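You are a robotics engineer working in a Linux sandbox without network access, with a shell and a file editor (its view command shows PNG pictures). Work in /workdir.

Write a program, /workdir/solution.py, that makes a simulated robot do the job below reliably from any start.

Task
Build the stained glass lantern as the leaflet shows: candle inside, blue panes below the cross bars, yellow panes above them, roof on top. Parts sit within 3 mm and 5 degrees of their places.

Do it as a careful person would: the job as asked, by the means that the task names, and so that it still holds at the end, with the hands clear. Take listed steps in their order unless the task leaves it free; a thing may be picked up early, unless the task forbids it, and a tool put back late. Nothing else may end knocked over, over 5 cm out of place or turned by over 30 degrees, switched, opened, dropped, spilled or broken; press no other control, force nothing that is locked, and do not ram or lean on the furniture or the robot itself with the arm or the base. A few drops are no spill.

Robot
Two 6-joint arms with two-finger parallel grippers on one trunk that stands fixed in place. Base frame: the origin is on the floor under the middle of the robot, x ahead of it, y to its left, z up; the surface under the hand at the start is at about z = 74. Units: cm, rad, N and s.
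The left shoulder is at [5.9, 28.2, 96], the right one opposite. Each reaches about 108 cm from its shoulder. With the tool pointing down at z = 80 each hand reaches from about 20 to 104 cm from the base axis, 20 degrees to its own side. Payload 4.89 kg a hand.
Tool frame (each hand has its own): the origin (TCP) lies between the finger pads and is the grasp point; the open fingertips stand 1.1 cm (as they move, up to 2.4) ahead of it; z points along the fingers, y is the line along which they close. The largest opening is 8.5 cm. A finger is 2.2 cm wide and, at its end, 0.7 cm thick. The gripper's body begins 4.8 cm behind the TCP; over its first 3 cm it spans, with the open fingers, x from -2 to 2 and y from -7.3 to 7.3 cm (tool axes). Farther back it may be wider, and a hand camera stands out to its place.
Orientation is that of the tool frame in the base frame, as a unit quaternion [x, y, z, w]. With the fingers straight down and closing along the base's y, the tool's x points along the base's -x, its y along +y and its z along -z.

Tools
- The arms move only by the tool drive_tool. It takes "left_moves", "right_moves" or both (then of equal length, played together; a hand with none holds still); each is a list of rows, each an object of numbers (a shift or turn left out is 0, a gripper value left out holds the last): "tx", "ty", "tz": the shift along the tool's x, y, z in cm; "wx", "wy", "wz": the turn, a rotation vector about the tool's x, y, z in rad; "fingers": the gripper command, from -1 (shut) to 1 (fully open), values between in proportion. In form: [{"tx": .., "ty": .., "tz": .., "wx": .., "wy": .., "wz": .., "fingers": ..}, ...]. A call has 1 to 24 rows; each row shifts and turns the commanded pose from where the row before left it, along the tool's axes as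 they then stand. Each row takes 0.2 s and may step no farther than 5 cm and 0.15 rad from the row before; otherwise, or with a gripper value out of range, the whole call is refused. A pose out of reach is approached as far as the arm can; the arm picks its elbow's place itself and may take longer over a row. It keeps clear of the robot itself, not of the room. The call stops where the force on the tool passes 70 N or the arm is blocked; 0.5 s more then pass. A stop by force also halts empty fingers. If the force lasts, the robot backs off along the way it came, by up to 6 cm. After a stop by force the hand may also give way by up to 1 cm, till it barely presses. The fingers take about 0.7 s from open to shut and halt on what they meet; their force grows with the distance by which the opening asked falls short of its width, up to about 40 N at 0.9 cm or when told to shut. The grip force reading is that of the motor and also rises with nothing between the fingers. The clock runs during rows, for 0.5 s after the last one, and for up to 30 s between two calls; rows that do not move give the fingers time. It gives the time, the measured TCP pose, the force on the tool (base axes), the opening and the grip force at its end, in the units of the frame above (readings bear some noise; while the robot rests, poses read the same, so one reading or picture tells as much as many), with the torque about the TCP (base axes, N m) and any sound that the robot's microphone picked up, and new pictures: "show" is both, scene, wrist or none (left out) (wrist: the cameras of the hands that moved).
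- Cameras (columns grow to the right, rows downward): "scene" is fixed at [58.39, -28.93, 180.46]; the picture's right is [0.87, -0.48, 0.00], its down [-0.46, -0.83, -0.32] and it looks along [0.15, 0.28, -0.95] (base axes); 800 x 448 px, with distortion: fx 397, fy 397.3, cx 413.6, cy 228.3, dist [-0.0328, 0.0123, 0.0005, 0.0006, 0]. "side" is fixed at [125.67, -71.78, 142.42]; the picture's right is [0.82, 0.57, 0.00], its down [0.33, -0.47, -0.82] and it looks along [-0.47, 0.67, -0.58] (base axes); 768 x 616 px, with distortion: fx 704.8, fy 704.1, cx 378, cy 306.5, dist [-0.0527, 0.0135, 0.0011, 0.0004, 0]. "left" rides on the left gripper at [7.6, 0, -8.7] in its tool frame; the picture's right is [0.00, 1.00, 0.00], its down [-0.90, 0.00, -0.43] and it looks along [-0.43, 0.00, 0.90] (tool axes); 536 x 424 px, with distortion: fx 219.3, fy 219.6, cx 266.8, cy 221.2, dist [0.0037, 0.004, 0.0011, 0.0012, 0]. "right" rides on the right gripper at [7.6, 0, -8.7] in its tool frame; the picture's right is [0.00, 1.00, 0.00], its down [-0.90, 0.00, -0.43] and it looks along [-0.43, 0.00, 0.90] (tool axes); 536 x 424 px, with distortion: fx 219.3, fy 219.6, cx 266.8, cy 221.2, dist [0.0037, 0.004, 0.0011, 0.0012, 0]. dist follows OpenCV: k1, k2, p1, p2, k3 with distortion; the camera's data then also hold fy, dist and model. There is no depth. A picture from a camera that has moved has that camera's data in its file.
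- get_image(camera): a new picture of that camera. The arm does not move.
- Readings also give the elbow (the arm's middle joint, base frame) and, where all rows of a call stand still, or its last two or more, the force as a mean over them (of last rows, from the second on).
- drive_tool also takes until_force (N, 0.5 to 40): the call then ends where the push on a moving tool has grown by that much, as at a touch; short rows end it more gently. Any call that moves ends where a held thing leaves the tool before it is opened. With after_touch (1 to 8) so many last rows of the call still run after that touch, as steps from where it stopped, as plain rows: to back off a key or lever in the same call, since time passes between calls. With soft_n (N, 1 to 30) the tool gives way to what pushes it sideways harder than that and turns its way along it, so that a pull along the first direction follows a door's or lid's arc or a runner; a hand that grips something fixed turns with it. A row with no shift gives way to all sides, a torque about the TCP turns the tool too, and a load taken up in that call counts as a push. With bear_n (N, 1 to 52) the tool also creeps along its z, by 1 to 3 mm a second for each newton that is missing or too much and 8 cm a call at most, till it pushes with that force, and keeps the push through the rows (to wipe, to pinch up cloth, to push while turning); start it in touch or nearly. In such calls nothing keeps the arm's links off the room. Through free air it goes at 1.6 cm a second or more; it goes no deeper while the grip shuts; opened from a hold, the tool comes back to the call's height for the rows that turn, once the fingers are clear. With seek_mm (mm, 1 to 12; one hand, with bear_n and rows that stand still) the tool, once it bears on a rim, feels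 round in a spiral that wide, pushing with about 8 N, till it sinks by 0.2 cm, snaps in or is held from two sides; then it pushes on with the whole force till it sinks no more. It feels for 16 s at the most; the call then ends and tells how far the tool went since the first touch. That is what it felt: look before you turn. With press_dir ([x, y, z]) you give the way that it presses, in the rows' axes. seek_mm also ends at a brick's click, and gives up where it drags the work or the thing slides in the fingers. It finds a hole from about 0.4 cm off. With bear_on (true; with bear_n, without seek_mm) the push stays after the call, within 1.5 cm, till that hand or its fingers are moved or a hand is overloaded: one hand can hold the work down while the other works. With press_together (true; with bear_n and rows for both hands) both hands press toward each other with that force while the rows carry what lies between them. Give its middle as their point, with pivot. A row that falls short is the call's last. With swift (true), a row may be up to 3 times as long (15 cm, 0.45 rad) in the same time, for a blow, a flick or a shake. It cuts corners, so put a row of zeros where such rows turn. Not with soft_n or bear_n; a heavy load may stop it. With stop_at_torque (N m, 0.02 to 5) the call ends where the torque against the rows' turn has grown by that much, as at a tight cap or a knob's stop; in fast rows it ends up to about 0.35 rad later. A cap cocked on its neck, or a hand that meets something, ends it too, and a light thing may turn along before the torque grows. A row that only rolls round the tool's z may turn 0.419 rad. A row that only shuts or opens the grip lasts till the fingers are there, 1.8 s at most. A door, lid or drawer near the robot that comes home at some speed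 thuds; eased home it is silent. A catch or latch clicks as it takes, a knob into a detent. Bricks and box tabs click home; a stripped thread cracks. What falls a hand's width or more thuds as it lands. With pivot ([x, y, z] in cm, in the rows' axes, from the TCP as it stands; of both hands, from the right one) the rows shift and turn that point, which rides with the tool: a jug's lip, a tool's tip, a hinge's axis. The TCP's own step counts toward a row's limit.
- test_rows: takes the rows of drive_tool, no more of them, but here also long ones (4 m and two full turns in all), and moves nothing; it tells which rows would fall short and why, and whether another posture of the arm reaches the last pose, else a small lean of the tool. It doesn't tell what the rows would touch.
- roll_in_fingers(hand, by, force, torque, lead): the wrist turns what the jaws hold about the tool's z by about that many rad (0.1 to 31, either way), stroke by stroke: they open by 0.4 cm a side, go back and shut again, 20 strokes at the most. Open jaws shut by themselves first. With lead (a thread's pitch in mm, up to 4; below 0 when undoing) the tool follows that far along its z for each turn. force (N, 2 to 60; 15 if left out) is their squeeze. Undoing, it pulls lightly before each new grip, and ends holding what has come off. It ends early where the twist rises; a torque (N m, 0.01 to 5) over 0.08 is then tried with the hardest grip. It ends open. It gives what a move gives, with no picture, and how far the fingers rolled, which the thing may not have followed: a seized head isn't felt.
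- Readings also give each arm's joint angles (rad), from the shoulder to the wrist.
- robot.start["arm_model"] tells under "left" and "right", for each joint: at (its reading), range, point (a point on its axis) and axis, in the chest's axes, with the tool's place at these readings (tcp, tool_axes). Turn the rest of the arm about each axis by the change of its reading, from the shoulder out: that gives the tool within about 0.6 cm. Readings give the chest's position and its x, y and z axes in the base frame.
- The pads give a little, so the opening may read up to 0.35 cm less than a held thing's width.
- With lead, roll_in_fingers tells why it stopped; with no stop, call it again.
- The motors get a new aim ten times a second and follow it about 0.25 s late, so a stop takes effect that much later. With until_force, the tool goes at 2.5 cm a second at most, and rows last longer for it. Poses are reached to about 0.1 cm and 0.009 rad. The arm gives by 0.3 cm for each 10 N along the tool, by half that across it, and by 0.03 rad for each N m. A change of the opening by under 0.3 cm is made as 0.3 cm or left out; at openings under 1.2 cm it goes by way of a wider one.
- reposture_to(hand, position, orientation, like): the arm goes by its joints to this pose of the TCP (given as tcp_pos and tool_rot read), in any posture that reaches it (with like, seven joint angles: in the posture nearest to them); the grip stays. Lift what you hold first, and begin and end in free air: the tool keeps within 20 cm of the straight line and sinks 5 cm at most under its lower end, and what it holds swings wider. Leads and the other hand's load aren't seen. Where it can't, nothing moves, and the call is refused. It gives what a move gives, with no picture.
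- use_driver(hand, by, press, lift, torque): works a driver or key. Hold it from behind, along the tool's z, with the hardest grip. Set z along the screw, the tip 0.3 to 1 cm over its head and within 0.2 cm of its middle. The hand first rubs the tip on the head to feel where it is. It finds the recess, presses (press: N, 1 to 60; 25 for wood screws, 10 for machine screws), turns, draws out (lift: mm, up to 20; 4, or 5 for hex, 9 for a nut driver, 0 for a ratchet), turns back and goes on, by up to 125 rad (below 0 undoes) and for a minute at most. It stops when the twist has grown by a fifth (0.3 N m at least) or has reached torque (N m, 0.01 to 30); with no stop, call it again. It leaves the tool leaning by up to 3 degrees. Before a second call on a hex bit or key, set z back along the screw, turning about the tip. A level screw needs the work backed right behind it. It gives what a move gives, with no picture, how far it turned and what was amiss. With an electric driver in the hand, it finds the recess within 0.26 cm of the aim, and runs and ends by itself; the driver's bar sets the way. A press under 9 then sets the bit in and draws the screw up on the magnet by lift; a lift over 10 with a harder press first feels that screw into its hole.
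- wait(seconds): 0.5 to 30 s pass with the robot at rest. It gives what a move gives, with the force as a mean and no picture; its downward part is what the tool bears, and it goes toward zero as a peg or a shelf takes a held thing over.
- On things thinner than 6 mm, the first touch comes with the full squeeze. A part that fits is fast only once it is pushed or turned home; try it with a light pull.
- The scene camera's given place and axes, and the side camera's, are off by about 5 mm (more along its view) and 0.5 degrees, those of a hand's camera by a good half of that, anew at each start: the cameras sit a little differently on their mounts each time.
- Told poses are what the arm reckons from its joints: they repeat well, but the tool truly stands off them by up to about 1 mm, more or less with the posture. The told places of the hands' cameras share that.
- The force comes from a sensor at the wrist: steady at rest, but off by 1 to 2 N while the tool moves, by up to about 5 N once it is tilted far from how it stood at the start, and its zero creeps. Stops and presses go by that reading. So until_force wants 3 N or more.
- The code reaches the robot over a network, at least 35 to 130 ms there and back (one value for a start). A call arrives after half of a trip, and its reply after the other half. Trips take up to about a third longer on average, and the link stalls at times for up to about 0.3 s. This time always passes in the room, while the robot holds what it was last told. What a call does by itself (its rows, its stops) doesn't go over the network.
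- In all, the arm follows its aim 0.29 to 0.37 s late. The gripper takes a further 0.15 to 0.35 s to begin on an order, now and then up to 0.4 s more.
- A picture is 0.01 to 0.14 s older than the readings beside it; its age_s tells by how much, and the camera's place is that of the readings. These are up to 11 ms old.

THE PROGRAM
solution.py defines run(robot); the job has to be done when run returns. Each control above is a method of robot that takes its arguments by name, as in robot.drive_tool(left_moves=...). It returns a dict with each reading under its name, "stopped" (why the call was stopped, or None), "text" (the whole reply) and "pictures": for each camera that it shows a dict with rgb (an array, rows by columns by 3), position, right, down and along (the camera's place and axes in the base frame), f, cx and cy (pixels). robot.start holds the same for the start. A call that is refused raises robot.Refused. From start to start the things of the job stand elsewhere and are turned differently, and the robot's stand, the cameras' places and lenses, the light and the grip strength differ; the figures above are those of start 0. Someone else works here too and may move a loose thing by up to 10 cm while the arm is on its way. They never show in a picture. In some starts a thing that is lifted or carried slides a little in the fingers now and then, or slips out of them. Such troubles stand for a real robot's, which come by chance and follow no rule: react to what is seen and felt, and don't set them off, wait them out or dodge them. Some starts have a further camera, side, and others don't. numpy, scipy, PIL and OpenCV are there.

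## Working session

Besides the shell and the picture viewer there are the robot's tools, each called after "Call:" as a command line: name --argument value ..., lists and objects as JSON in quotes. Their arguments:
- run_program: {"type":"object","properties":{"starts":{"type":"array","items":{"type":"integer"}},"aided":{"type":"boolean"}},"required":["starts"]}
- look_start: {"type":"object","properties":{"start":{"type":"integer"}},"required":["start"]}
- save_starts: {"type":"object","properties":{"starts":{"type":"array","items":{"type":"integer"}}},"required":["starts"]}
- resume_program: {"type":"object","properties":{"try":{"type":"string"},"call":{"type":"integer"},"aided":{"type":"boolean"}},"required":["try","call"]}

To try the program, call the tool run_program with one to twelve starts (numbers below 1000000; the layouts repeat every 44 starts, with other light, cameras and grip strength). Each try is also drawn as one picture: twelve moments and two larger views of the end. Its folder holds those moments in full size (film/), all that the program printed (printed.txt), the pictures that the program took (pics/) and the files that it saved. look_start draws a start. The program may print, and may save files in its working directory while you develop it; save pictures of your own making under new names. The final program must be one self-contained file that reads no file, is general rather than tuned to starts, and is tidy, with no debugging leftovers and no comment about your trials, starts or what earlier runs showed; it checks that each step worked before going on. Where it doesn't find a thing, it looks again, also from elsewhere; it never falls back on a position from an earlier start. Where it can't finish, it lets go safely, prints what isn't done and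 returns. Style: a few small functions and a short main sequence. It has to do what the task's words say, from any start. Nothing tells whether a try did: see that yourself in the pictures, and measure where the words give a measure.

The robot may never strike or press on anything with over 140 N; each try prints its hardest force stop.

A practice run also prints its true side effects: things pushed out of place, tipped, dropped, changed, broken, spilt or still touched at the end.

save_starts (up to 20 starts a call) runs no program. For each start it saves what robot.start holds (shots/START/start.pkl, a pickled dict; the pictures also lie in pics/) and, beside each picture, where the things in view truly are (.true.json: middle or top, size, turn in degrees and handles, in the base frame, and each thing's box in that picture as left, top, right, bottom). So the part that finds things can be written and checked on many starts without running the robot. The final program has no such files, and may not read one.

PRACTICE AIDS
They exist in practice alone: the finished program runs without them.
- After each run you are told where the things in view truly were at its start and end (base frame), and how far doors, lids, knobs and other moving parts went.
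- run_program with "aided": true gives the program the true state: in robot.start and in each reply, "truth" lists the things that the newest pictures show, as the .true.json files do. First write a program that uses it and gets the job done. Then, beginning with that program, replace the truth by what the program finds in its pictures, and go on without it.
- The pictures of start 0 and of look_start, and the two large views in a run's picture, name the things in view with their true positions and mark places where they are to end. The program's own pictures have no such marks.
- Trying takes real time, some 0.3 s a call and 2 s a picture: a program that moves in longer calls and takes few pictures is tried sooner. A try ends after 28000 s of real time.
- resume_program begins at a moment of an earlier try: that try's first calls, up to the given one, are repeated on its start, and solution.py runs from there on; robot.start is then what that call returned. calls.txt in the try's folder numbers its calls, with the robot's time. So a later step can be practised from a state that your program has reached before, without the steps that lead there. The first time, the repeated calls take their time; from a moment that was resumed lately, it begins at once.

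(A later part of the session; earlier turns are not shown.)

```bash
cd /workdir/dev; wc -l p*.py; cat p0_head.py p1_shapes.py
```

```text
   32 p0_head.py
  192 p1_shapes.py
  267 p2_vision.py
  214 p3_arm.py
  437 p4_task.py
  537 p5_build.py
 1679 total
"""Builds the stained glass lantern.

Every part has a small solid model. The models are found in the hand cameras' pictures, and the
same models serve to plan grips and free paths. The right hand does the assembly; the left hand
brings what lies out of its reach and watches each fit from the side. Units: cm, rad, N.
"""
from collections import namedtuple
from contextlib import contextmanager, suppress
from functools import cached_property, lru_cache
from itertools import islice, product, takewhile

import cv2
import numpy as np
from numpy.linalg import inv, norm
from scipy.ndimage import map_coordinates
from scipy.sparse.csgraph import dijkstra
from scipy.spatial.transform import Rotation

TABLE = 74.0
QUARTER = np.pi / 2
GREY, DARK, WHITE, BRASS, COPPER, BLUE, YELLOW, PLY, STEEL = range(9)
BLUER = {GREY: 1, DARK: 1, WHITE: 1, BRASS: -1, COPPER: -1, BLUE: 1, YELLOW: -1, PLY: 1}  # than the wood around


class Setback(Exception):
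    """A step did not work out; it may be tried again."""


class Lost(Setback):
    """Something is not where it was; the table has to be looked over anew."""


# ---------------------------------------------------------------- poses and solids

def pose(place=(0, 0, 0), turn=(0, 0, 0)):
    """A pose from a place and a rotation vector, or an array of them."""
    T = np.zeros((*np.shape(turn)[:-1], 4, 4))
    T[..., :3, :3], T[..., :3, 3], T[..., 3, 3] = Rotation.from_rotvec(turn).as_matrix(), place, 1
    return T


def flat(x=0, y=0, z=0, yaw=0):
    """An upright pose, or an array of them."""
    x, y, z, yaw = np.broadcast_arrays(x, y, z, yaw)
    c, s, zero = np.cos(yaw), np.sin(yaw), 0.0 * x
    return np.stack([c, -s, zero, x, s, c, zero, y, zero, zero, zero + 1, z, zero, zero, zero, zero + 1], -1).reshape(*x.shape, 4, 4)


def around(T, pivot, shifts, turns):
    """The pose shifted over a level grid and turned about an upright through the pivot."""
    x, y, yaw = (a.ravel() for a in np.meshgrid(shifts, shifts, turns))
    return flat(x + pivot[0], y + pivot[1], 0, yaw) @ flat(-pivot[0], -pivot[1]) @ T


def carry(T, points):
    return points @ T[:3, :3].T + T[:3, 3]


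def turn_of(T):
    return Rotation.from_matrix(T[:3, :3]).as_rotvec()


def unit(v):
    return v / np.maximum(norm(v, axis=-1, keepdims=True), 1e-9)


def box(hx, hy, z0, z1, x=0, y=0, top=None, **looks):
    """A box between two heights; top = (hx, hy, x, y) gives it another upper face."""
    corners = np.array([[1, -1], [1, 1], [-1, 1], [-1, -1]])
    tx, ty, *middle = top or (hx, hy, x, y)
    return dict(low=np.c_[corners * (hx, hy) + (x, y), [z0] * 4],
                high=np.c_[corners * (tx, ty) + middle, [z1] * 4], **looks)


def drum(radius, z0, z1, sides=24, top=None, **looks):
    a = np.arange(sides) * 2 * np.pi / sides
    circle = np.c_[np.cos(a), np.sin(a)]
    return dict(low=np.c_[radius * circle, [z0] * sides], high=np.c_[(top or radius) * circle, [z1] * sides], **looks)


class Shape:
    """Convex solids, with points along their edges and on their faces.

    A solid's "edges" names those that show well in pictures (low, high, side), "colour" its
    colour class; a "hollow" one is a recess, of which only the rim counts.
    """

    def __init__(self, *solids, step=0.4):
        planes, edges, spots = [], [], []
        for solid in solids:
            low, high, shown = solid["low"], solid["high"], solid.get("edges", "low high side")
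            sides = unit(np.cross(np.roll(low, -1, 0) - low, high - low))
            up, round_ = np.array([0, 0, 1.0]), len(low) > 4
            if not solid.get("hollow"):
                normals = np.vstack([sides, up, -up])
                planes.append(np.c_[normals, (normals * np.vstack([low, high[0], low[0]])).sum(1)])
            for i, side in enumerate(sides):
                j = (i + 1) % len(low)
                for name, a, b, one, other in (("low", low[i], low[j], side, -up),
                                               ("high", high[i], high[j], 0.01 * side - up if solid.get("hollow") else side, up),
                                               ("side", low[i], high[i], side, sides[i - 1])):
                    count = max(1 + (len(low) == 4), round(norm(b - a) / step))
                    outline = solid.get("outline", False) or (round_ and name == "side")
                    along = unit(b - a) * (-1 if np.cross(one, other) @ (b - a) < 0 else 1)
                    edges += [[*(a + (b - a) * (k + 0.5) / count), *along, *one, *other, name in shown, outline,
                               BLUER.get(solid.get("colour"), 0)] for k in range(count)]
                if "colour" in solid and i % max(1, len(low) // 8) == 0:
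                    for u, v in product((0.2, 0.5, 0.8)[round_:3 - round_], (0.25, 0.7)):
                        foot, head = low[i] + u * (low[j] - low[i]), high[i] + u * (high[j] - high[i])
                        spots.append([*(foot + v * (head - foot)), *side, solid["colour"]])
                    for face, normal in ((high, up), (low, -up)):
                        spots.append([*(0.7 * face[i] + 0.3 * face.mean(0)), *normal, solid["colour"]])
        self.planes, self.starts = np.vstack(planes), np.cumsum([0] + [len(p) for p in planes[:-1]])
        self.corners = [np.vstack([s["low"], s["high"]]) for s in solids if not s.get("hollow")]
        edges = np.array(edges)
        self.points = np.vstack([edges[:, :3], *self.corners])
        self.edges = edges[(edges[:, 12] > 0) & (self.distance(edges[:, :3]) > -0.03)]
        spots = np.array(spots).reshape(-1, 7)
        self.spots = spots[self.distance(spots[:, :3] + 0.05 * spots[:, 3:6]) > 0]
        self.middle = (self.points.min(0) + self.points.max(0)) / 2
        self.half = np.ptp(self.points, axis=0) / 2
        self.radius = norm(self.half)
        self.levers = np.sqrt(self.radius ** 2 - self.half ** 2).clip(2)

    def middles(self, poses):
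        return poses[:, :3] @ np.r_[self.middle, 1]

    def marks(self, poses):
        """Numbers that tell poses apart: the middle, the extent and the up axis."""
        return np.c_[self.middles(poses), abs(poses[:, :3, :3]) @ self.half, poses[:, :3, 2]]

    def distance(self, points):
        """How far the points lie outside the shape, at least."""
        beyond = points @ self.planes[:, :3].T - self.planes[:, 3]
        return np.maximum.reduceat(beyond, self.starts, axis=1).min(1)

    def hides(self, eye, points, swell):
        """Which lines of sight from the eye to the points pass through the swollen shape."""
        room = self.planes[:, 3] + swell - self.planes[:, :3] @ eye
        rate = (points - eye) @ self.planes[:, :3].T + 1e-12
        enter = np.maximum.reduceat(np.where(rate < 0, room / rate, 0), self.starts, axis=1)
        leave = np.minimum.reduceat(np.where(rate > 0, room / rate, 1), self.starts, axis=1)
        return ((enter < leave) & (leave * norm(points - eye, axis=1)[:, None] > 2)).any(1)

    def facing(self, edges, eyes):
        """Which edge points each eye can see, and which way round those on the outline run."""
        one, other = (eyes @ edges[:, k:k + 3].T > (edges[:, :3] * edges[:, k:k + 3]).sum(1) for k in (6, 9))
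        return np.where(edges[:, 13] > 0, one ^ other, one | other), one.astype(np.float32) - other


class Thing:
    def __init__(self, name, shape, T):
        self.name, self.shape, self.T = name, shape, T

    @property
    def middle(self):
        return carry(self.T, self.shape.middle)

    @property
    def bottom(self):
        return (self.shape.points @ self.T[2, :3]).min() + self.T[2, 3]

    @property
    def top(self):
        return (self.shape.points @ self.T[2, :3]).max() + self.T[2, 3]

    def gap(self, other, within=2.0):
        """The clearance between two things, counted up to `within`."""
        least = within
        if norm(self.middle - other.middle) < self.shape.radius + other.shape.radius + within:
            for a, b in ((self, other), (other, self)):
                points = carry(inv(b.T) @ a.T, a.shape.points)
                points = points[(abs(points - b.shape.middle) < b.shape.half + within).all(1)]
                least = b.shape.distance(points).min(initial=least)
        return least


# ---------------------------------------------------------------- the parts and the gripper

CORNERS = [(3.8, 3.8), (-3.8, 3.8), (-3.8, -3.8), (3.8, -3.8)]
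SIDES = [(3.8, 0, QUARTER), (0, 3.8, 0), (-3.8, 0, QUARTER), (0, -3.8, 0)]
FLOOR = 0.6
PANE_SLOTS = list(product((-7.8, -2.6, 2.6, 7.8), (0, 9.2)))
POST_SLOTS = list(product((-6, 1), (-10.8, -4)))

FOOT = Shape(box(5.8, 5.8, 0, 0.7, edges="high", colour=DARK),
             *[box(1.13, 1.13, 0.7, 3.0, x, y, edges="side") for x, y in CORNERS],
             *[box(half, half, 2, z, x, y, edges="high", hollow=True) for x, y in CORNERS for half, z in ((1.13, 3.2), (0.71, 3.05))],
             *[box(*((0.8, 2.67) if x else (2.67, 0.8)), 0.7, 3.14, x, y, edges="high") for x, y, _ in SIDES],
             drum(2.54, 0.7, 3.2, 32, edges="high"), drum(2.06, 2, 3.2, 32, edges="high", hollow=True))
SLEEVE = Shape(drum(2.0, 0, 2.8, colour=BRASS), drum(1.74, 2, 2.8, edges="high", hollow=True))
CANDLE = Shape(drum(1.69, 0, 4.6, colour=WHITE), drum(0.4, 4.6, 5.2, 8, edges=""), drum(0.4, 5.2, 6.4, 8, 0.05, edges="side"))
POST = Shape(box(0.7, 0.7, 0, 15, colour=STEEL),
             *[box(*half, 0, 15, edges="side") for half in ((0.701, 0.24), (0.24, 0.701))])
BAR = Shape(box(2.9, 0.45, 0, 1.0, colour=GREY), *[box(0.29, 0.15, 0, 1.0, x, outline=True) for x in (-3.16, 3.16)], step=0.3)
PANES = {colour: Shape(box(3.45, 0.15, 0, 5.4, outline=True, colour=colour)) for colour in (BLUE, YELLOW)}
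ROOF = Shape(box(4.9, 4.9, 0, 1.15, edges=""), box(5.42, 5.42, 1.15, 4.0, top=(0.9, 0.9, 0, 0), edges="low side", colour=COPPER),
             drum(1.1, 4.0, 6.6, edges="high"))
TRAY = Shape(box(10.1, 13.6, 0, FLOOR, edges=""), box(10.1, 13.6, 0, 0.75, edges="high", colour=PLY, hollow=True),
             *[box(0.2, 14, 0, 0.95, x, 0, edges="") for x in (-10.3, 10.3)],
             *[box(10.1, 0.2, 0, 0.95, 0, y, edges="") for y in (-13.8, 13.8)], step=0.6)
PLATE, TOWER = Shape(box(5.8, 5.8, 0, 0.8)), Shape(box(4.6, 4.6, 0, 16))
PANE_HOLDER = Shape(box(3.85, 0.5, 0, 1.4, edges="high side"))
POST_HOLDER = Shape(box(1.19, 1.19, 0, 2.05, edges="high side"), box(0.77, 0.77, 1, 2.05, edges="high", hollow=True))


def tips(opening):
    """How far the fingertips stand ahead of the TCP."""
    return np.interp(opening, [0, 1.5, 3, 4.5, 6, 7.3, 8.5], [2.4, 2.4, 2.33, 2.17, 1.9, 1.55, 1.1])


@lru_cache(None)
def gripper(opening):
    end, solids = tips(opening), []
    for side in (-1, 1):
        pad = side * opening / 2
        solids += [box(1.1, 0.35, end - 0.7, end, 0, pad + side * 0.35),
                   box(1.1, 0.68, end - 3.75, end - 0.7, 0, pad + side * 0.68),
                   box(1.5, 1.55, end - 4.4, end - 3.4, 0, pad + side * 1.55, top=(1.45, 0.7, 0, pad + side * 0.7)),
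                   box(2.0, 3.3, -7.0, end - 4.4, 0, side * (3.2 + opening / 10), top=(2.0, 1.6, 0, pad + side * 1.6))]
    return Shape(*solids, box(2.0, 6.5, -9, -7), box(2.0, 4.0, -7, -4.8), drum(3.8, -18, -8.5, 8), drum(5.4, -30, -18, 8),
                 box(1.4, 1.7, -12.7, -8.7, -3.9), box(3.2, 1.7, -13, -8.4, 6.9), step=0.8)
```

```bash
cd /workdir/dev; cat p2_vision.py p3_arm.py
```

```text
# ---------------------------------------------------------------- seeing

def ramp(value, none, full):
    return np.clip((value - none) / (full - none), 0, 1)


def slopes_of(image):
    return [cv2.Sobel(image, cv2.CV_32F, *order) / 8 for order in ((1, 0), (0, 1))]


class View:
    """One picture of a hand camera, freed of distortion, with the camera's pose."""

    def __init__(self, picture, arm, hands):
        self.arm, self.hands = arm, hands
        axes = Rotation.from_matrix(np.transpose([picture[k] for k in ("right", "down", "along")]))
        self.told = pose(picture["position"], axes.as_rotvec())
        self.T = self.told @ arm.mount
        self.focal = np.array([picture["f"], picture.get("fy", picture["f"])])
        self.centre = np.array([picture["cx"], picture["cy"]]) - 0.5
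        K = np.diag([*self.focal, 1.0])
        K[:2, 2] = self.centre
        self.size = np.array(picture["rgb"].shape[1::-1])
        maps = cv2.initUndistortRectifyMap(K, np.array(picture.get("dist", [0.0] * 5)), None, K, tuple(self.size), cv2.CV_32FC1)
        self.rgb = cv2.remap(picture["rgb"].astype(np.float32), *maps, cv2.INTER_CUBIC, borderMode=cv2.BORDER_REPLICATE).clip(0, 255)

    def pixels(self, points):
        local = (points - self.T[:3, 3]) @ self.T[:3, :3]
        return local[..., :2] / np.maximum(local[..., 2:], 0.5) * self.focal + self.centre

    def within(self, pixels, border=4):
        return ((pixels > border) & (pixels < self.size - 1 - border)).all(-1)

    @cached_property
    def smooth(self):
        return cv2.GaussianBlur(np.sqrt(self.rgb + 10), (0, 0), 0.6)

    @cached_property
    def lines(self):
        """At each pixel: how surely an edge passes (a vector at twice its angle), and where it gets bluer."""
        gx, gy = slopes_of(self.smooth)
        xx, yy, xy = (cv2.GaussianBlur((a * b).sum(2), (0, 0), 0.7) for a, b in ((gx, gx), (gy, gy), (gx, gy)))
        bluer = np.dstack(slopes_of(cv2.GaussianBlur(self.tints[..., 1], (0, 0), 0.8)))
        crest = (xx + yy) / (cv2.dilate(xx + yy, np.ones((3, 3))) + 1e-6)
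        return np.dstack([np.dstack([xx - yy, 2 * xy]) * (crest ** 2 / (xx + yy + 0.06))[..., None],
                          bluer / np.sqrt((bluer ** 2).sum(2, keepdims=True) + 0.0002)])

    @cached_property
    def tints(self):
        """Redness, blueness and brightness at each pixel."""
        red, green, blue = cv2.split(np.log(cv2.GaussianBlur(self.rgb, (0, 0), 1) + 8))
        return np.dstack([red - green, blue - green, green])

    def table_tint(self):
        points = np.array(list(product(np.arange(68, 104.0), np.arange(-56, 28.0), [TABLE])))
        u, v = self.pixels(points).T.astype(int).clip(0, self.size[:, None] - 1)
        return np.median(self.tints[v, u][self.uncovered([])[v, u] > 0], axis=0)

    @cached_property
    def colours(self):
        """How well each pixel suits each colour class, judged against the table's wood."""
        red, blue, light = cv2.split(self.tints - np.float32([*self.arm.wood, 0]))
        off_wood = np.hypot(red, blue)[:self.size[1] * 2 // 3]
        light = light - np.median(light[:len(off_wood)][off_wood < max(0.06, np.percentile(off_wood, 5))])
        rust = red + blue / 2
        return np.dstack([ramp(blue - 0.3 * light.clip(0, 0.3), -0.05, 0.15) * ramp(blue, 0.45, 0.35),
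                          ramp(light, 0, -0.5) * ramp(blue, -0.15, 0.1) * ramp(blue, 0.45, 0.35),
                          ramp(light, -0.3, 0.45) * ramp(blue, 0.03, 0.2),
                          ramp(blue, -0.2, -0.45) * ramp(light, 0.2, -0.2) * ramp(rust, 0.12, 0),
                          ramp(rust, 0.06, 0.18) * ramp(blue, 0.2, 0.05),
                          ramp(blue, 0.3, 0.5),
                          ramp(blue, -0.15, -0.35) * ramp(light, -0.7, -0.3) * ramp(rust, 0.05, -0.05),
                          ramp(blue, 0.03, 0.1) * ramp(light, -0.3, 0.1) * ramp(blue, 0.45, 0.35),
                          ramp(blue, -0.25, 0.2) * ramp(blue, 0.45, 0.35)])

    def uncovered(self, things):
        """1 where neither a hand nor one of the things fills the picture."""
        mask = np.zeros(self.size[::-1], np.float32)
        mask[3:-3, 3:-3] = 1
        for thing in [*things, *self.hands]:
            for corners in thing.shape.corners[thing.name in ("tray", "surroundings"):]:
                points = carry(thing.T, corners)
                if ((points - self.T[:3, 3]) @ self.T[:3, 2]).min() > 1:
                    outline = cv2.convexHull(self.pixels(points).round().astype(np.int32))
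                    cv2.polylines(cv2.fillConvexPoly(mask, outline, 0), [outline], True, 0, 3)
        return mask

    def edges_of(self, thing, things):
        """The thing's edge points in plain sight and their directions, in the base frame."""
        eye, shape = self.T[:3, 3], thing.shape
        edges = shape.edges[shape.facing(shape.edges, carry(inv(thing.T), eye))[0]]
        points = carry(thing.T, edges[:, :3])
        seen = self.within(self.pixels(points), 7)
        others = [other for other in {thing, *things, *self.hands} if other.name != "surroundings"] * int(seen.any())
        sight = thing.middle - eye
        for other in others:
            aside = other.middle - eye
            aside -= sight * min(max(aside @ sight / (sight @ sight), 0), 1)
            if seen.any() and norm(aside) < other.shape.radius + shape.radius:
                swell = 0.15 if other in self.hands else -0.03
                back = inv(other.T)
                seen[seen] = ~other.shape.hides(carry(back, eye), carry(back, points[seen]), swell)
        return points[seen], edges[seen, 3:6] @ thing.T[:3, :3].T

    def match(self, points, directions, radius):
        """Looks across each edge point for the picture's edge: offsets, weights and slopes."""
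        at = self.pixels(points)
        along = unit(self.pixels(points + 0.01 * directions) - at)
        across = along[:, ::-1] * (1, -1)
        steps = np.arange(-radius - 0.75, radius + 0.8, 0.25)
        grid = at[:, None, None] + steps[:, None, None] * across[:, None, None] + [[-1], [0], [1]] * along[:, None, None]
        profile = np.stack([map_coordinates(self.smooth[..., c], [grid[..., 1], grid[..., 0]], order=1, mode="nearest")
                            for c in range(3)], -1).mean(2)
        rise = norm(profile[:, 4:] - profile[:, :-4], axis=2)
        before, here, after, steps = rise[:, :-2], rise[:, 1:-1], rise[:, 2:], steps[3:-3]
        crests = np.where((here >= before) & (here >= after), here, 0)
        best = np.arange(len(at)), np.argmax(crests * np.exp(-0.5 * (steps / radius) ** 2), 1)
        bend = np.minimum(before[best] - 2 * here[best] + after[best], -1e-6)
        offsets = steps[best[1]] + 0.125 * np.clip((before[best] - after[best]) / bend, -1, 1)
        slopes = np.stack([((self.pixels(points + 0.01 * axis) - at) * across).sum(1) for axis in np.eye(3)], 1) / 0.01
        return offsets, np.clip(crests[best] / 0.5 - 0.2, 0, 1), slopes

    def bears_out(self, points, directions):
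        """How well the picture shows an edge at each point, and one that runs in that direction."""
        offsets, weights, _ = self.match(points, directions, 1.5)
        at = self.pixels(points)
        u, v = unit(self.pixels(points + 0.01 * directions) - at).T
        cosine, sine = (map_coordinates(self.lines[..., k], at.T[::-1], order=1) for k in (0, 1))
        return (weights * np.exp(-2 * offsets ** 2) + cosine * (v * v - u * u) - sine * 2 * u * v) / 2


class Play:
    """Room for things or cameras to move as one, with its spread along and about a frame's axes."""

    def __init__(self, members, spread, frame=None):
        self.members, self.spread, self.frame, self.moved = members, np.array(spread) + 1e-5, frame, np.zeros(6)

    def frame_of(self, member):
        return member.T if self.frame is None else self.frame


def fit(fitted, views, plays, things, radii=(3, 2, 1.5, 1.5)):
    """Moves the plays' members until the fitted things' edges lie on those in the pictures."""
    spread = np.concatenate([play.spread for play in plays])
    for radius in radii:
        rows, offsets, weights = [np.zeros((0, len(spread)))], [[]], [[]]
        for view, thing in product(views, fitted):
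            points, directions = view.edges_of(thing, things)
            offset, weight, slopes = view.match(points, directions, radius)
            row = np.zeros((len(points), len(plays), 6))
            for (k, play), (member, sign) in product(enumerate(plays), ((thing, 1), (view, -1))):
                if member in play.members:
                    F = play.frame_of(member)
                    row[:, k] += sign * np.hstack([slopes @ F[:3, :3], np.cross(points - F[:3, 3], slopes) @ F[:3, :3]])
            rows.append(row.reshape(len(points), len(spread)))
            offsets.append(offset)
            weights.append(weight)
        J, offsets, weights = np.vstack(rows), np.concatenate(offsets), np.concatenate(weights)
        moved, step = np.concatenate([play.moved for play in plays]), np.zeros(len(spread))
        for scale in (radius, radius / 2, radius / 3, radius / 3):
            JW = J.T * (weights / (1 + ((offsets - J @ step) / scale) ** 2))
            step = np.linalg.solve(JW @ J + np.diag(spread ** -2), JW @ offsets - moved / spread ** 2)
        for play, change in zip(plays, step.reshape(-1, 6)):
            play.moved = play.moved + change
            for member in play.members:
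                F = play.frame_of(member)
                member.T = F @ pose(change[:3], change[3:]) @ inv(F) @ member.T


def support(shown, views, things):
    """The share of the things' visible edges that the pictures bear out."""
    shares = np.hstack([view.bears_out(*view.edges_of(thing, things)) for view, thing in product(views, shown)])
    return shares.sum() / (len(shares) + 5)


def best_fit(group, changes, spread, frame, shown, views, things, doubt=0.04):
    """Fits things or a camera from where they are and, with some doubt, from changed places; keeps the best, and gives its support."""
    before, results = [member.T for member in group], []
    for change in [np.eye(4), *changes]:
        for member, T in zip(group, before):
            member.T = change @ T
        fit(shown, views, [Play(group, spread, frame)], things, (2, 1.5, 1.5))
        results.append((support(shown, views, things) - doubt * bool(results), [member.T for member in group]))
    DBG.note("    best_fit", np.array([r[0] for r in results]))  #D
    score, poses = max(results, key=lambda result: result[0])
    for member, T in zip(group, poses):
        member.T = T
    return score


def peaks(rating, places, count, apart):
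    """Which entries rate best, of those whose places lie apart."""
    best = []
    while len(best) < count and rating.max() > -1:
        best.append(rating.argmax())
        rating = np.where(norm(places - places[best[-1]], axis=1) < apart, -1, rating)
    return best


class Search:
    """Rates poses of a shape by the edges and colours that the known things leave unexplained."""

    def __init__(self, views, things):
        self.views, self.maps = views, {}
        self.masks = [view.uncovered(things) for view in views]

    def line_maps(self, blur):
        if blur not in self.maps:
            self.maps[blur] = [cv2.GaussianBlur(view.lines * mask[..., None], (0, 0), blur)
                               for view, mask in zip(self.views, self.masks)]
        return self.maps[blur]

    def rate(self, shape, poses, blur=0.5, edges=120):
        edges, spots = shape.edges[::1 + len(shape.edges) // edges], shape.spots[::1 + len(shape.spots) // 150]
        classes, sums = spots[:, 6].astype(int), np.zeros((6, len(poses)))
        for view, mask, lines in zip(self.views, self.masks, self.line_maps(blur)):
            chosen = np.flatnonzero(view.within(view.pixels(shape.middles(poses)), 0))
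            for part in np.array_split(chosen, 1 + len(chosen) // 1500):
                M = np.float32(inv(view.T) @ poses[part])[:, :3]
                eyes = -np.einsum("kji,kj->ki", M[..., :3], M[..., 3])
                (x, y, z), at = self.project(view, M, edges)
                dx, dy, dz = np.moveaxis(M[..., :3] @ np.float32(edges[:, 3:6].T), 1, 0)
                nx, ny = y * dz - z * dy, z * dx - x * dz
                length = np.sqrt(nx * nx + ny * ny) + 1e-6
                nx, ny, line = nx / length, ny / length, lines[at]
                seen, side = shape.facing(edges, eyes)
                weight, side, counted = seen * length / (z * z + 100), side * edges[:, 14], 0.85 * mask[at] + 0.15
                _, at = self.project(view, M, spots)
                shown = mask[at] * (unit(eyes - shape.middle) @ spots[:, 3:6].T).clip(0)
                sums[:, part] += [term.sum(1) for term in (
                    weight * (line[..., 0] * (nx * nx - ny * ny) + line[..., 1] * 2 * nx * ny), weight * counted,
                    weight * -side * (line[..., 2] * nx + line[..., 3] * ny), weight * abs(side) * counted,
                    shown * view.colours[(*at, classes)], shown)]
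        edge, outline, colour = sums[0::2] / (sums[1::2] + [[0.05], [0.05], [0.5]])
        return np.sqrt(edge.clip(0) * (outline if edges[:, 14].any() else edge).clip(0)) * (0.3 + 0.7 * colour)

    @staticmethod
    def project(view, M, rows):
        x, y, z = np.moveaxis(M[..., :3] @ np.float32(rows[:, :3].T) + M[..., 3:], 1, 0)
        z = z.clip(1)
        return (x, y, z), tuple((c / z * float(view.focal[k]) + float(view.centre[k] + 0.5)).astype(np.int32).clip(0, view.size[k] - 1)
                                for k, c in ((1, y), (0, x)))

    def best(self, shape, poses, step, tries=3):
        """The best separate matches near the given poses, which lie a step apart: [(rating, pose)]."""
        rating, middles, found = self.rate(shape, poses, 2.5 * step, 60), shape.middles(poses), []
        while len(found) < tries and rating.max(initial=0) > 0:
            T = poses[rating.argmax()]
            rating[rating.argmax()] = 0
            for fine, blur in ((step, 2.5 * step), (step / 2, 1.2), (step / 4, 0.8)):
                shifts = fine * np.arange(-2, 3)
                near = around(T, carry(T, shape.middle), shifts, shifts / shape.radius / 1.5)
                scores = self.rate(shape, near, blur)
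                T = near[scores.argmax()]
            rating[(abs(carry(inv(T), middles) - shape.middle) < 1.4 * shape.half + step).all(1)] = 0
            found.append((scores.max(), T))
        return sorted(found, key=lambda match: -match[0])

    def tinted(self, colour, points):
        """How well the pictures suit a colour class at the points."""
        total, count = np.zeros(len(points)), 0.3
        for view, mask in zip(self.views, self.masks):
            u, v = view.pixels(points).T.astype(int).clip(0, view.size[:, None] - 1)
            total, count = total + mask[v, u] * cv2.blur(view.colours[..., colour], (3, 3))[v, u], count + mask[v, u]
        return total / count


# ---------------------------------------------------------------- moving

DOWN = np.diag([-1.0, 1, -1, 1])
CAMERA = np.array([7.6, 0, -8.7])
OPEN = 8.5
MARGIN = 1.3  # kept round a travelling hand
SLIDE = 0.9  # kept round its load in addition, as that may slide in the fingers


def pointing(x=0, y=0, z=0, yaw=0, lean=0):
    """A tool pose that points down and leans about its closing line."""
    return flat(x, y, z, yaw) @ DOWN @ pose(turn=(0, lean, 0))


def raised(T, height):
    return flat(z=height) @ T


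def backed(T, height):
    """The tool pose so much higher, by the steepest way that keeps a thing between the open fingers."""
    return pose(height * ((0, 0, 1) - T[2, 1] * T[:3, 1]) / (1 - T[2, 1] ** 2)) @ T


def split(T):
    """A tool pose as place, swing away from straight down, and twist about the upright."""
    swing = unit(np.cross((0, 0, -1), T[:3, 2])) * np.arccos(np.clip(-T[2, 2], -1, 1))
    upright = pose(turn=-swing) @ T @ DOWN
    return np.r_[T[:3, 3], swing[:2], np.arctan2(upright[1, 0], upright[0, 0])]


def joined(rows):
    """The tool poses that split into these rows."""
    poses = flat(*rows[:, :3].T, rows[:, 5]) @ DOWN
    poses[:, :3, :3] = Rotation.from_rotvec(rows[:, [3, 4, 4]] * (1, 1, 0)).as_matrix() @ poses[:, :3, :3]
    return list(poses)


def between(start, end, step, turn=0.13):
    """Evenly spaced tool poses after start, up to end."""
    a, b = split(start), split(end)
    count = int(max(norm((b - a)[:3]) / step, norm((b - a)[3:]) / turn)) + 1
    return joined(a + (b - a) * np.arange(1, count + 1)[:, None] / count)


class Arm:
    def __init__(self, robot, side, things):
        self.robot, self.side, self.things = robot, side, things
        model = robot.start["arm_model"][side]
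        self.base = np.add(robot.start["chest position"], model["point"][0])
        self.offset = 13.3 if side == "right" else -13.3
        self.other = self.held = self.hold = None
        self.mount, self.calibrated, self.wood = np.eye(4), False, None
        self.read(robot.start)
        self.aim = self.T

    def read(self, reply):
        self.T = pose(reply[self.side + "_tcp_pos"], Rotation.from_quat(reply[self.side + "_tool_rot"]).as_rotvec())
        self.opening, self.force = reply[self.side + "_width"], np.array(reply[self.side + "_wrist_force"])
        if self.held:
            self.held.T = self.T @ self.hold

    def hand(self, T=None, opening=None):
        opening = self.opening if opening is None else opening
        return Thing("hand", gripper(round(min(max(opening, 0), OPEN), 1)), self.T if T is None else T)

    def look(self):
        picture = self.robot.get_image(camera=self.side)["pictures"][self.side]
        view = View(picture, self, [self.hand(), self.other.hand()])
        DBG.view(view, picture)  #D
        return view

    def joints(self, T):
        """The reach left over at this tool pose (below 0: none), and the places of the wrist's joints."""
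        wrist = T[:3, 3] - 24.2 * T[:3, 2]
        x, y, _ = wrist - self.base
        heading = np.arctan2(y, x) - np.arcsin(self.offset / max(np.hypot(x, y), 14))
        across = np.array([-np.sin(heading), np.cos(heading), 0])
        link = np.cross(T[:3, 2], across)
        elbow_side = wrist - 10 * unit(link)
        forearm = elbow_side - self.offset * across
        awkward = norm(link) < 0.4 or T[:3, 0] @ unit(link) > 0.95 or abs(split(T)[5]) > 2.6
        return -1 if awkward else 81.3 - norm(forearm - self.base), np.array([wrist, elbow_side, forearm])

    def room(self, T, opening=None, without=(), loaded=False):
        """The clearance of the arm at this tool pose, counted up to 2 cm; below 0 if out of reach."""
        spare, joints = self.joints(T)
        if spare < 0:
            return -9
        hand = self.hand(T, opening)
        movers = [(hand, 0)] + ([(Thing("load", self.held.shape, T @ self.hold), SLIDE)] if loaded and self.held else [])
        least = min(2, joints[:, 2].min() - TABLE - 8, *[mover.bottom - TABLE - slack for mover, slack in movers])
        if self.other not in without:
            other = self.other.hand()
            least = min(least, hand.gap(other, 4.5) - 2.5, movers[-1][0].gap(other),
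                        norm(joints[:, None] - self.other.joints(self.other.T)[1], axis=2).min() - 14)
        for thing in self.things:
            if thing is not self.held and thing not in without and least > -0.5:
                least = min(least, *[mover.gap(thing, 2 + slack) - slack for mover, slack in movers])
                if thing.shape.half[2] > 4:
                    least = min(least, thing.shape.distance(carry(inv(thing.T), joints)).min() - 6.5)
        return least

    def fits(self, T, opening, rise, without=(), least=0.08):
        """Whether the hand can come down to this pose from `rise` above it."""
        heights = np.r_[0, np.linspace(rise, 0, int(rise / 2.5) + 1, endpoint=False)]
        return (T[2, 2] < -0.55 and self.joints(backed(T, rise))[0] > 10 * least
                and all(self.room(backed(T, h), opening, without) > least + 0.02 * h for h in heights))

    def drive(self, poses, **options):
        """Leads the tool through the poses; tells whether it got to the last one without a stop."""
        for first in range(0, len(poses), 24):
            line = [self.aim, *poses[first:first + 24]]
            steps = [inv(a) @ b for a, b in zip(line, line[1:])]
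            rows = [dict(zip(("tx", "ty", "tz", "wx", "wy", "wz"), map(float, (*s[:3, 3], *turn_of(s))))) for s in steps]
            reply = self.robot.drive_tool(**{self.side + "_moves": rows}, **options)
            self.read(reply)
            self.aim = line[-1]
            DBG.drive(self, reply, options)  #D
            if reply["stopped"] or "out of reach" in reply["text"]:
                self.aim = self.T
                return False
        return True

    def move(self, goal, step=4.8):
        self.follow(between(self.aim, goal, step))

    def rise(self, height):
        """Goes straight up by this much, or as far as there is room."""
        least = min(0.3, self.room(self.aim)) - 0.2
        self.follow(list(takewhile(lambda T: self.room(T) > least, between(self.aim, raised(self.aim, height), 0.81))) or [self.aim])

    def follow(self, poses):
        self.drive(poses)
        self.check_hold()
        if norm(self.T[:3, 3] - poses[-1][:3, 3]) > 1:
            raise Setback(f"the {self.side} hand was stopped on its way")

    def check_hold(self):
        if self.held and self.opening < self.width - min(0.5, 0.6 * self.width):
            part, self.held = self.held, None
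            self.things.remove(part)
            raise Lost(f"the {part.name} slipped out of the {self.side} hand")

    def lower(self, legs, force=4):
        """Goes down along (pose, step) legs until something is touched; gives the height left to go."""
        poses = [self.aim]
        for goal, step in legs:
            poses += between(poses[-1], goal, step)
        aimed = poses[-1]
        if not self.drive(poses[1:], until_force=force):
            self.aim = backed(aimed, self.T[2, 3] - aimed[2, 3])
        self.check_hold()
        return self.T[2, 3] - aimed[2, 3]

    def settle(self, goal, point, within):
        """Comes down on the pose so that a point of the tool frame stands as exactly as the arm allows."""
        for _ in range(4):
            self.aim = self.T
            self.follow(between(self.aim, raised(goal, 0.4), 1.5) + between(raised(goal, 0.4), goal, 0.25))
            miss = carry(self.T, point) - carry(goal, point)
            if norm(miss[:2]) < within:
                break
        DBG.note("   settle miss", miss, _)  #D

    def grip(self, opening):
        self.read(self.robot.drive_tool(**{self.side + "_moves": [{"fingers": 2 * opening / OPEN - 1}]}))
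        DBG.note("   grip", self.side, opening, "->", self.opening, "F", self.force)  #D

    def travel(self, goal, opening=None):
        """Goes to the pose by a free way; an empty hand then has the opening asked for."""
        change = 0 if self.held or opening is None else opening - self.opening
        if change < -0.3:
            self.grip(opening)
        for T in self.route(goal):
            self.move(T, 3.5 if self.held else 4.8)
        if change > 0.3:
            self.grip(opening)

    def route(self, goal):
        """The corners of a short free way, picked from poses straight above both ends and scattered between them."""
        ends = [(T, min(MARGIN, self.room(T, loaded=True)) - 0.2) for T in (self.aim, goal)]

        def free(T):
            wanted = min(MARGIN, *[least + 0.12 * norm((T - end)[:3, 3]) for end, least in ends])
            return self.room(T, loaded=True) > max(wanted, -0.4)

        def passable(a, b):
            poses = between(a, b, 1.3, 0.12)
            return all(map(free, poses[3::4] + poses[1::4] + poses[::2]))

        if passable(self.aim, goal):
            return [goal]
        first, last = ([end, *takewhile(lambda T: self.room(T, loaded=True) > least, between(end, raised(end, 24), 2))] for end, least in ends)
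        a, b, random = split(self.aim), split(goal), np.random.default_rng(0)
        scattered = a + (b - a) * random.uniform(-0.3, 1.3, (240, 1)).clip(0, 1) + random.normal((-3, 0, 5, 0, 0, 0), (8, 8, 6, 0.1, 0.1, 0.3), (240, 6))
        nodes = first + last + list(filter(free, joined(scattered)))
        places = np.array([split(T) for T in nodes]) * (1, 1, 1.3, 12, 12, 6)
        cost, sure = norm(places[:, None] - places, axis=2) + 5, np.zeros((len(nodes),) * 2, bool)
        end = len(first)
        sure[:end, :end] = sure[end:end + len(last), end:end + len(last)] = True
        for _ in range(2500):
            following, way = dijkstra(cost, indices=end, return_predecessors=True)[1], [0]
            while following[way[-1]] >= 0:
                way.append(following[way[-1]])
            for i, j in zip(way, way[1:]):
                if not sure[i, j] and not passable(nodes[i], nodes[j]):
                    cost[i, j] = cost[j, i] = 0
                    break
                sure[i, j] = sure[j, i] = True
            else:
                if way[-1] == end:
                    return [nodes[i] for i in way[1:]]
                break
        raise Setback(f"the {self.side} hand finds no free way")
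```

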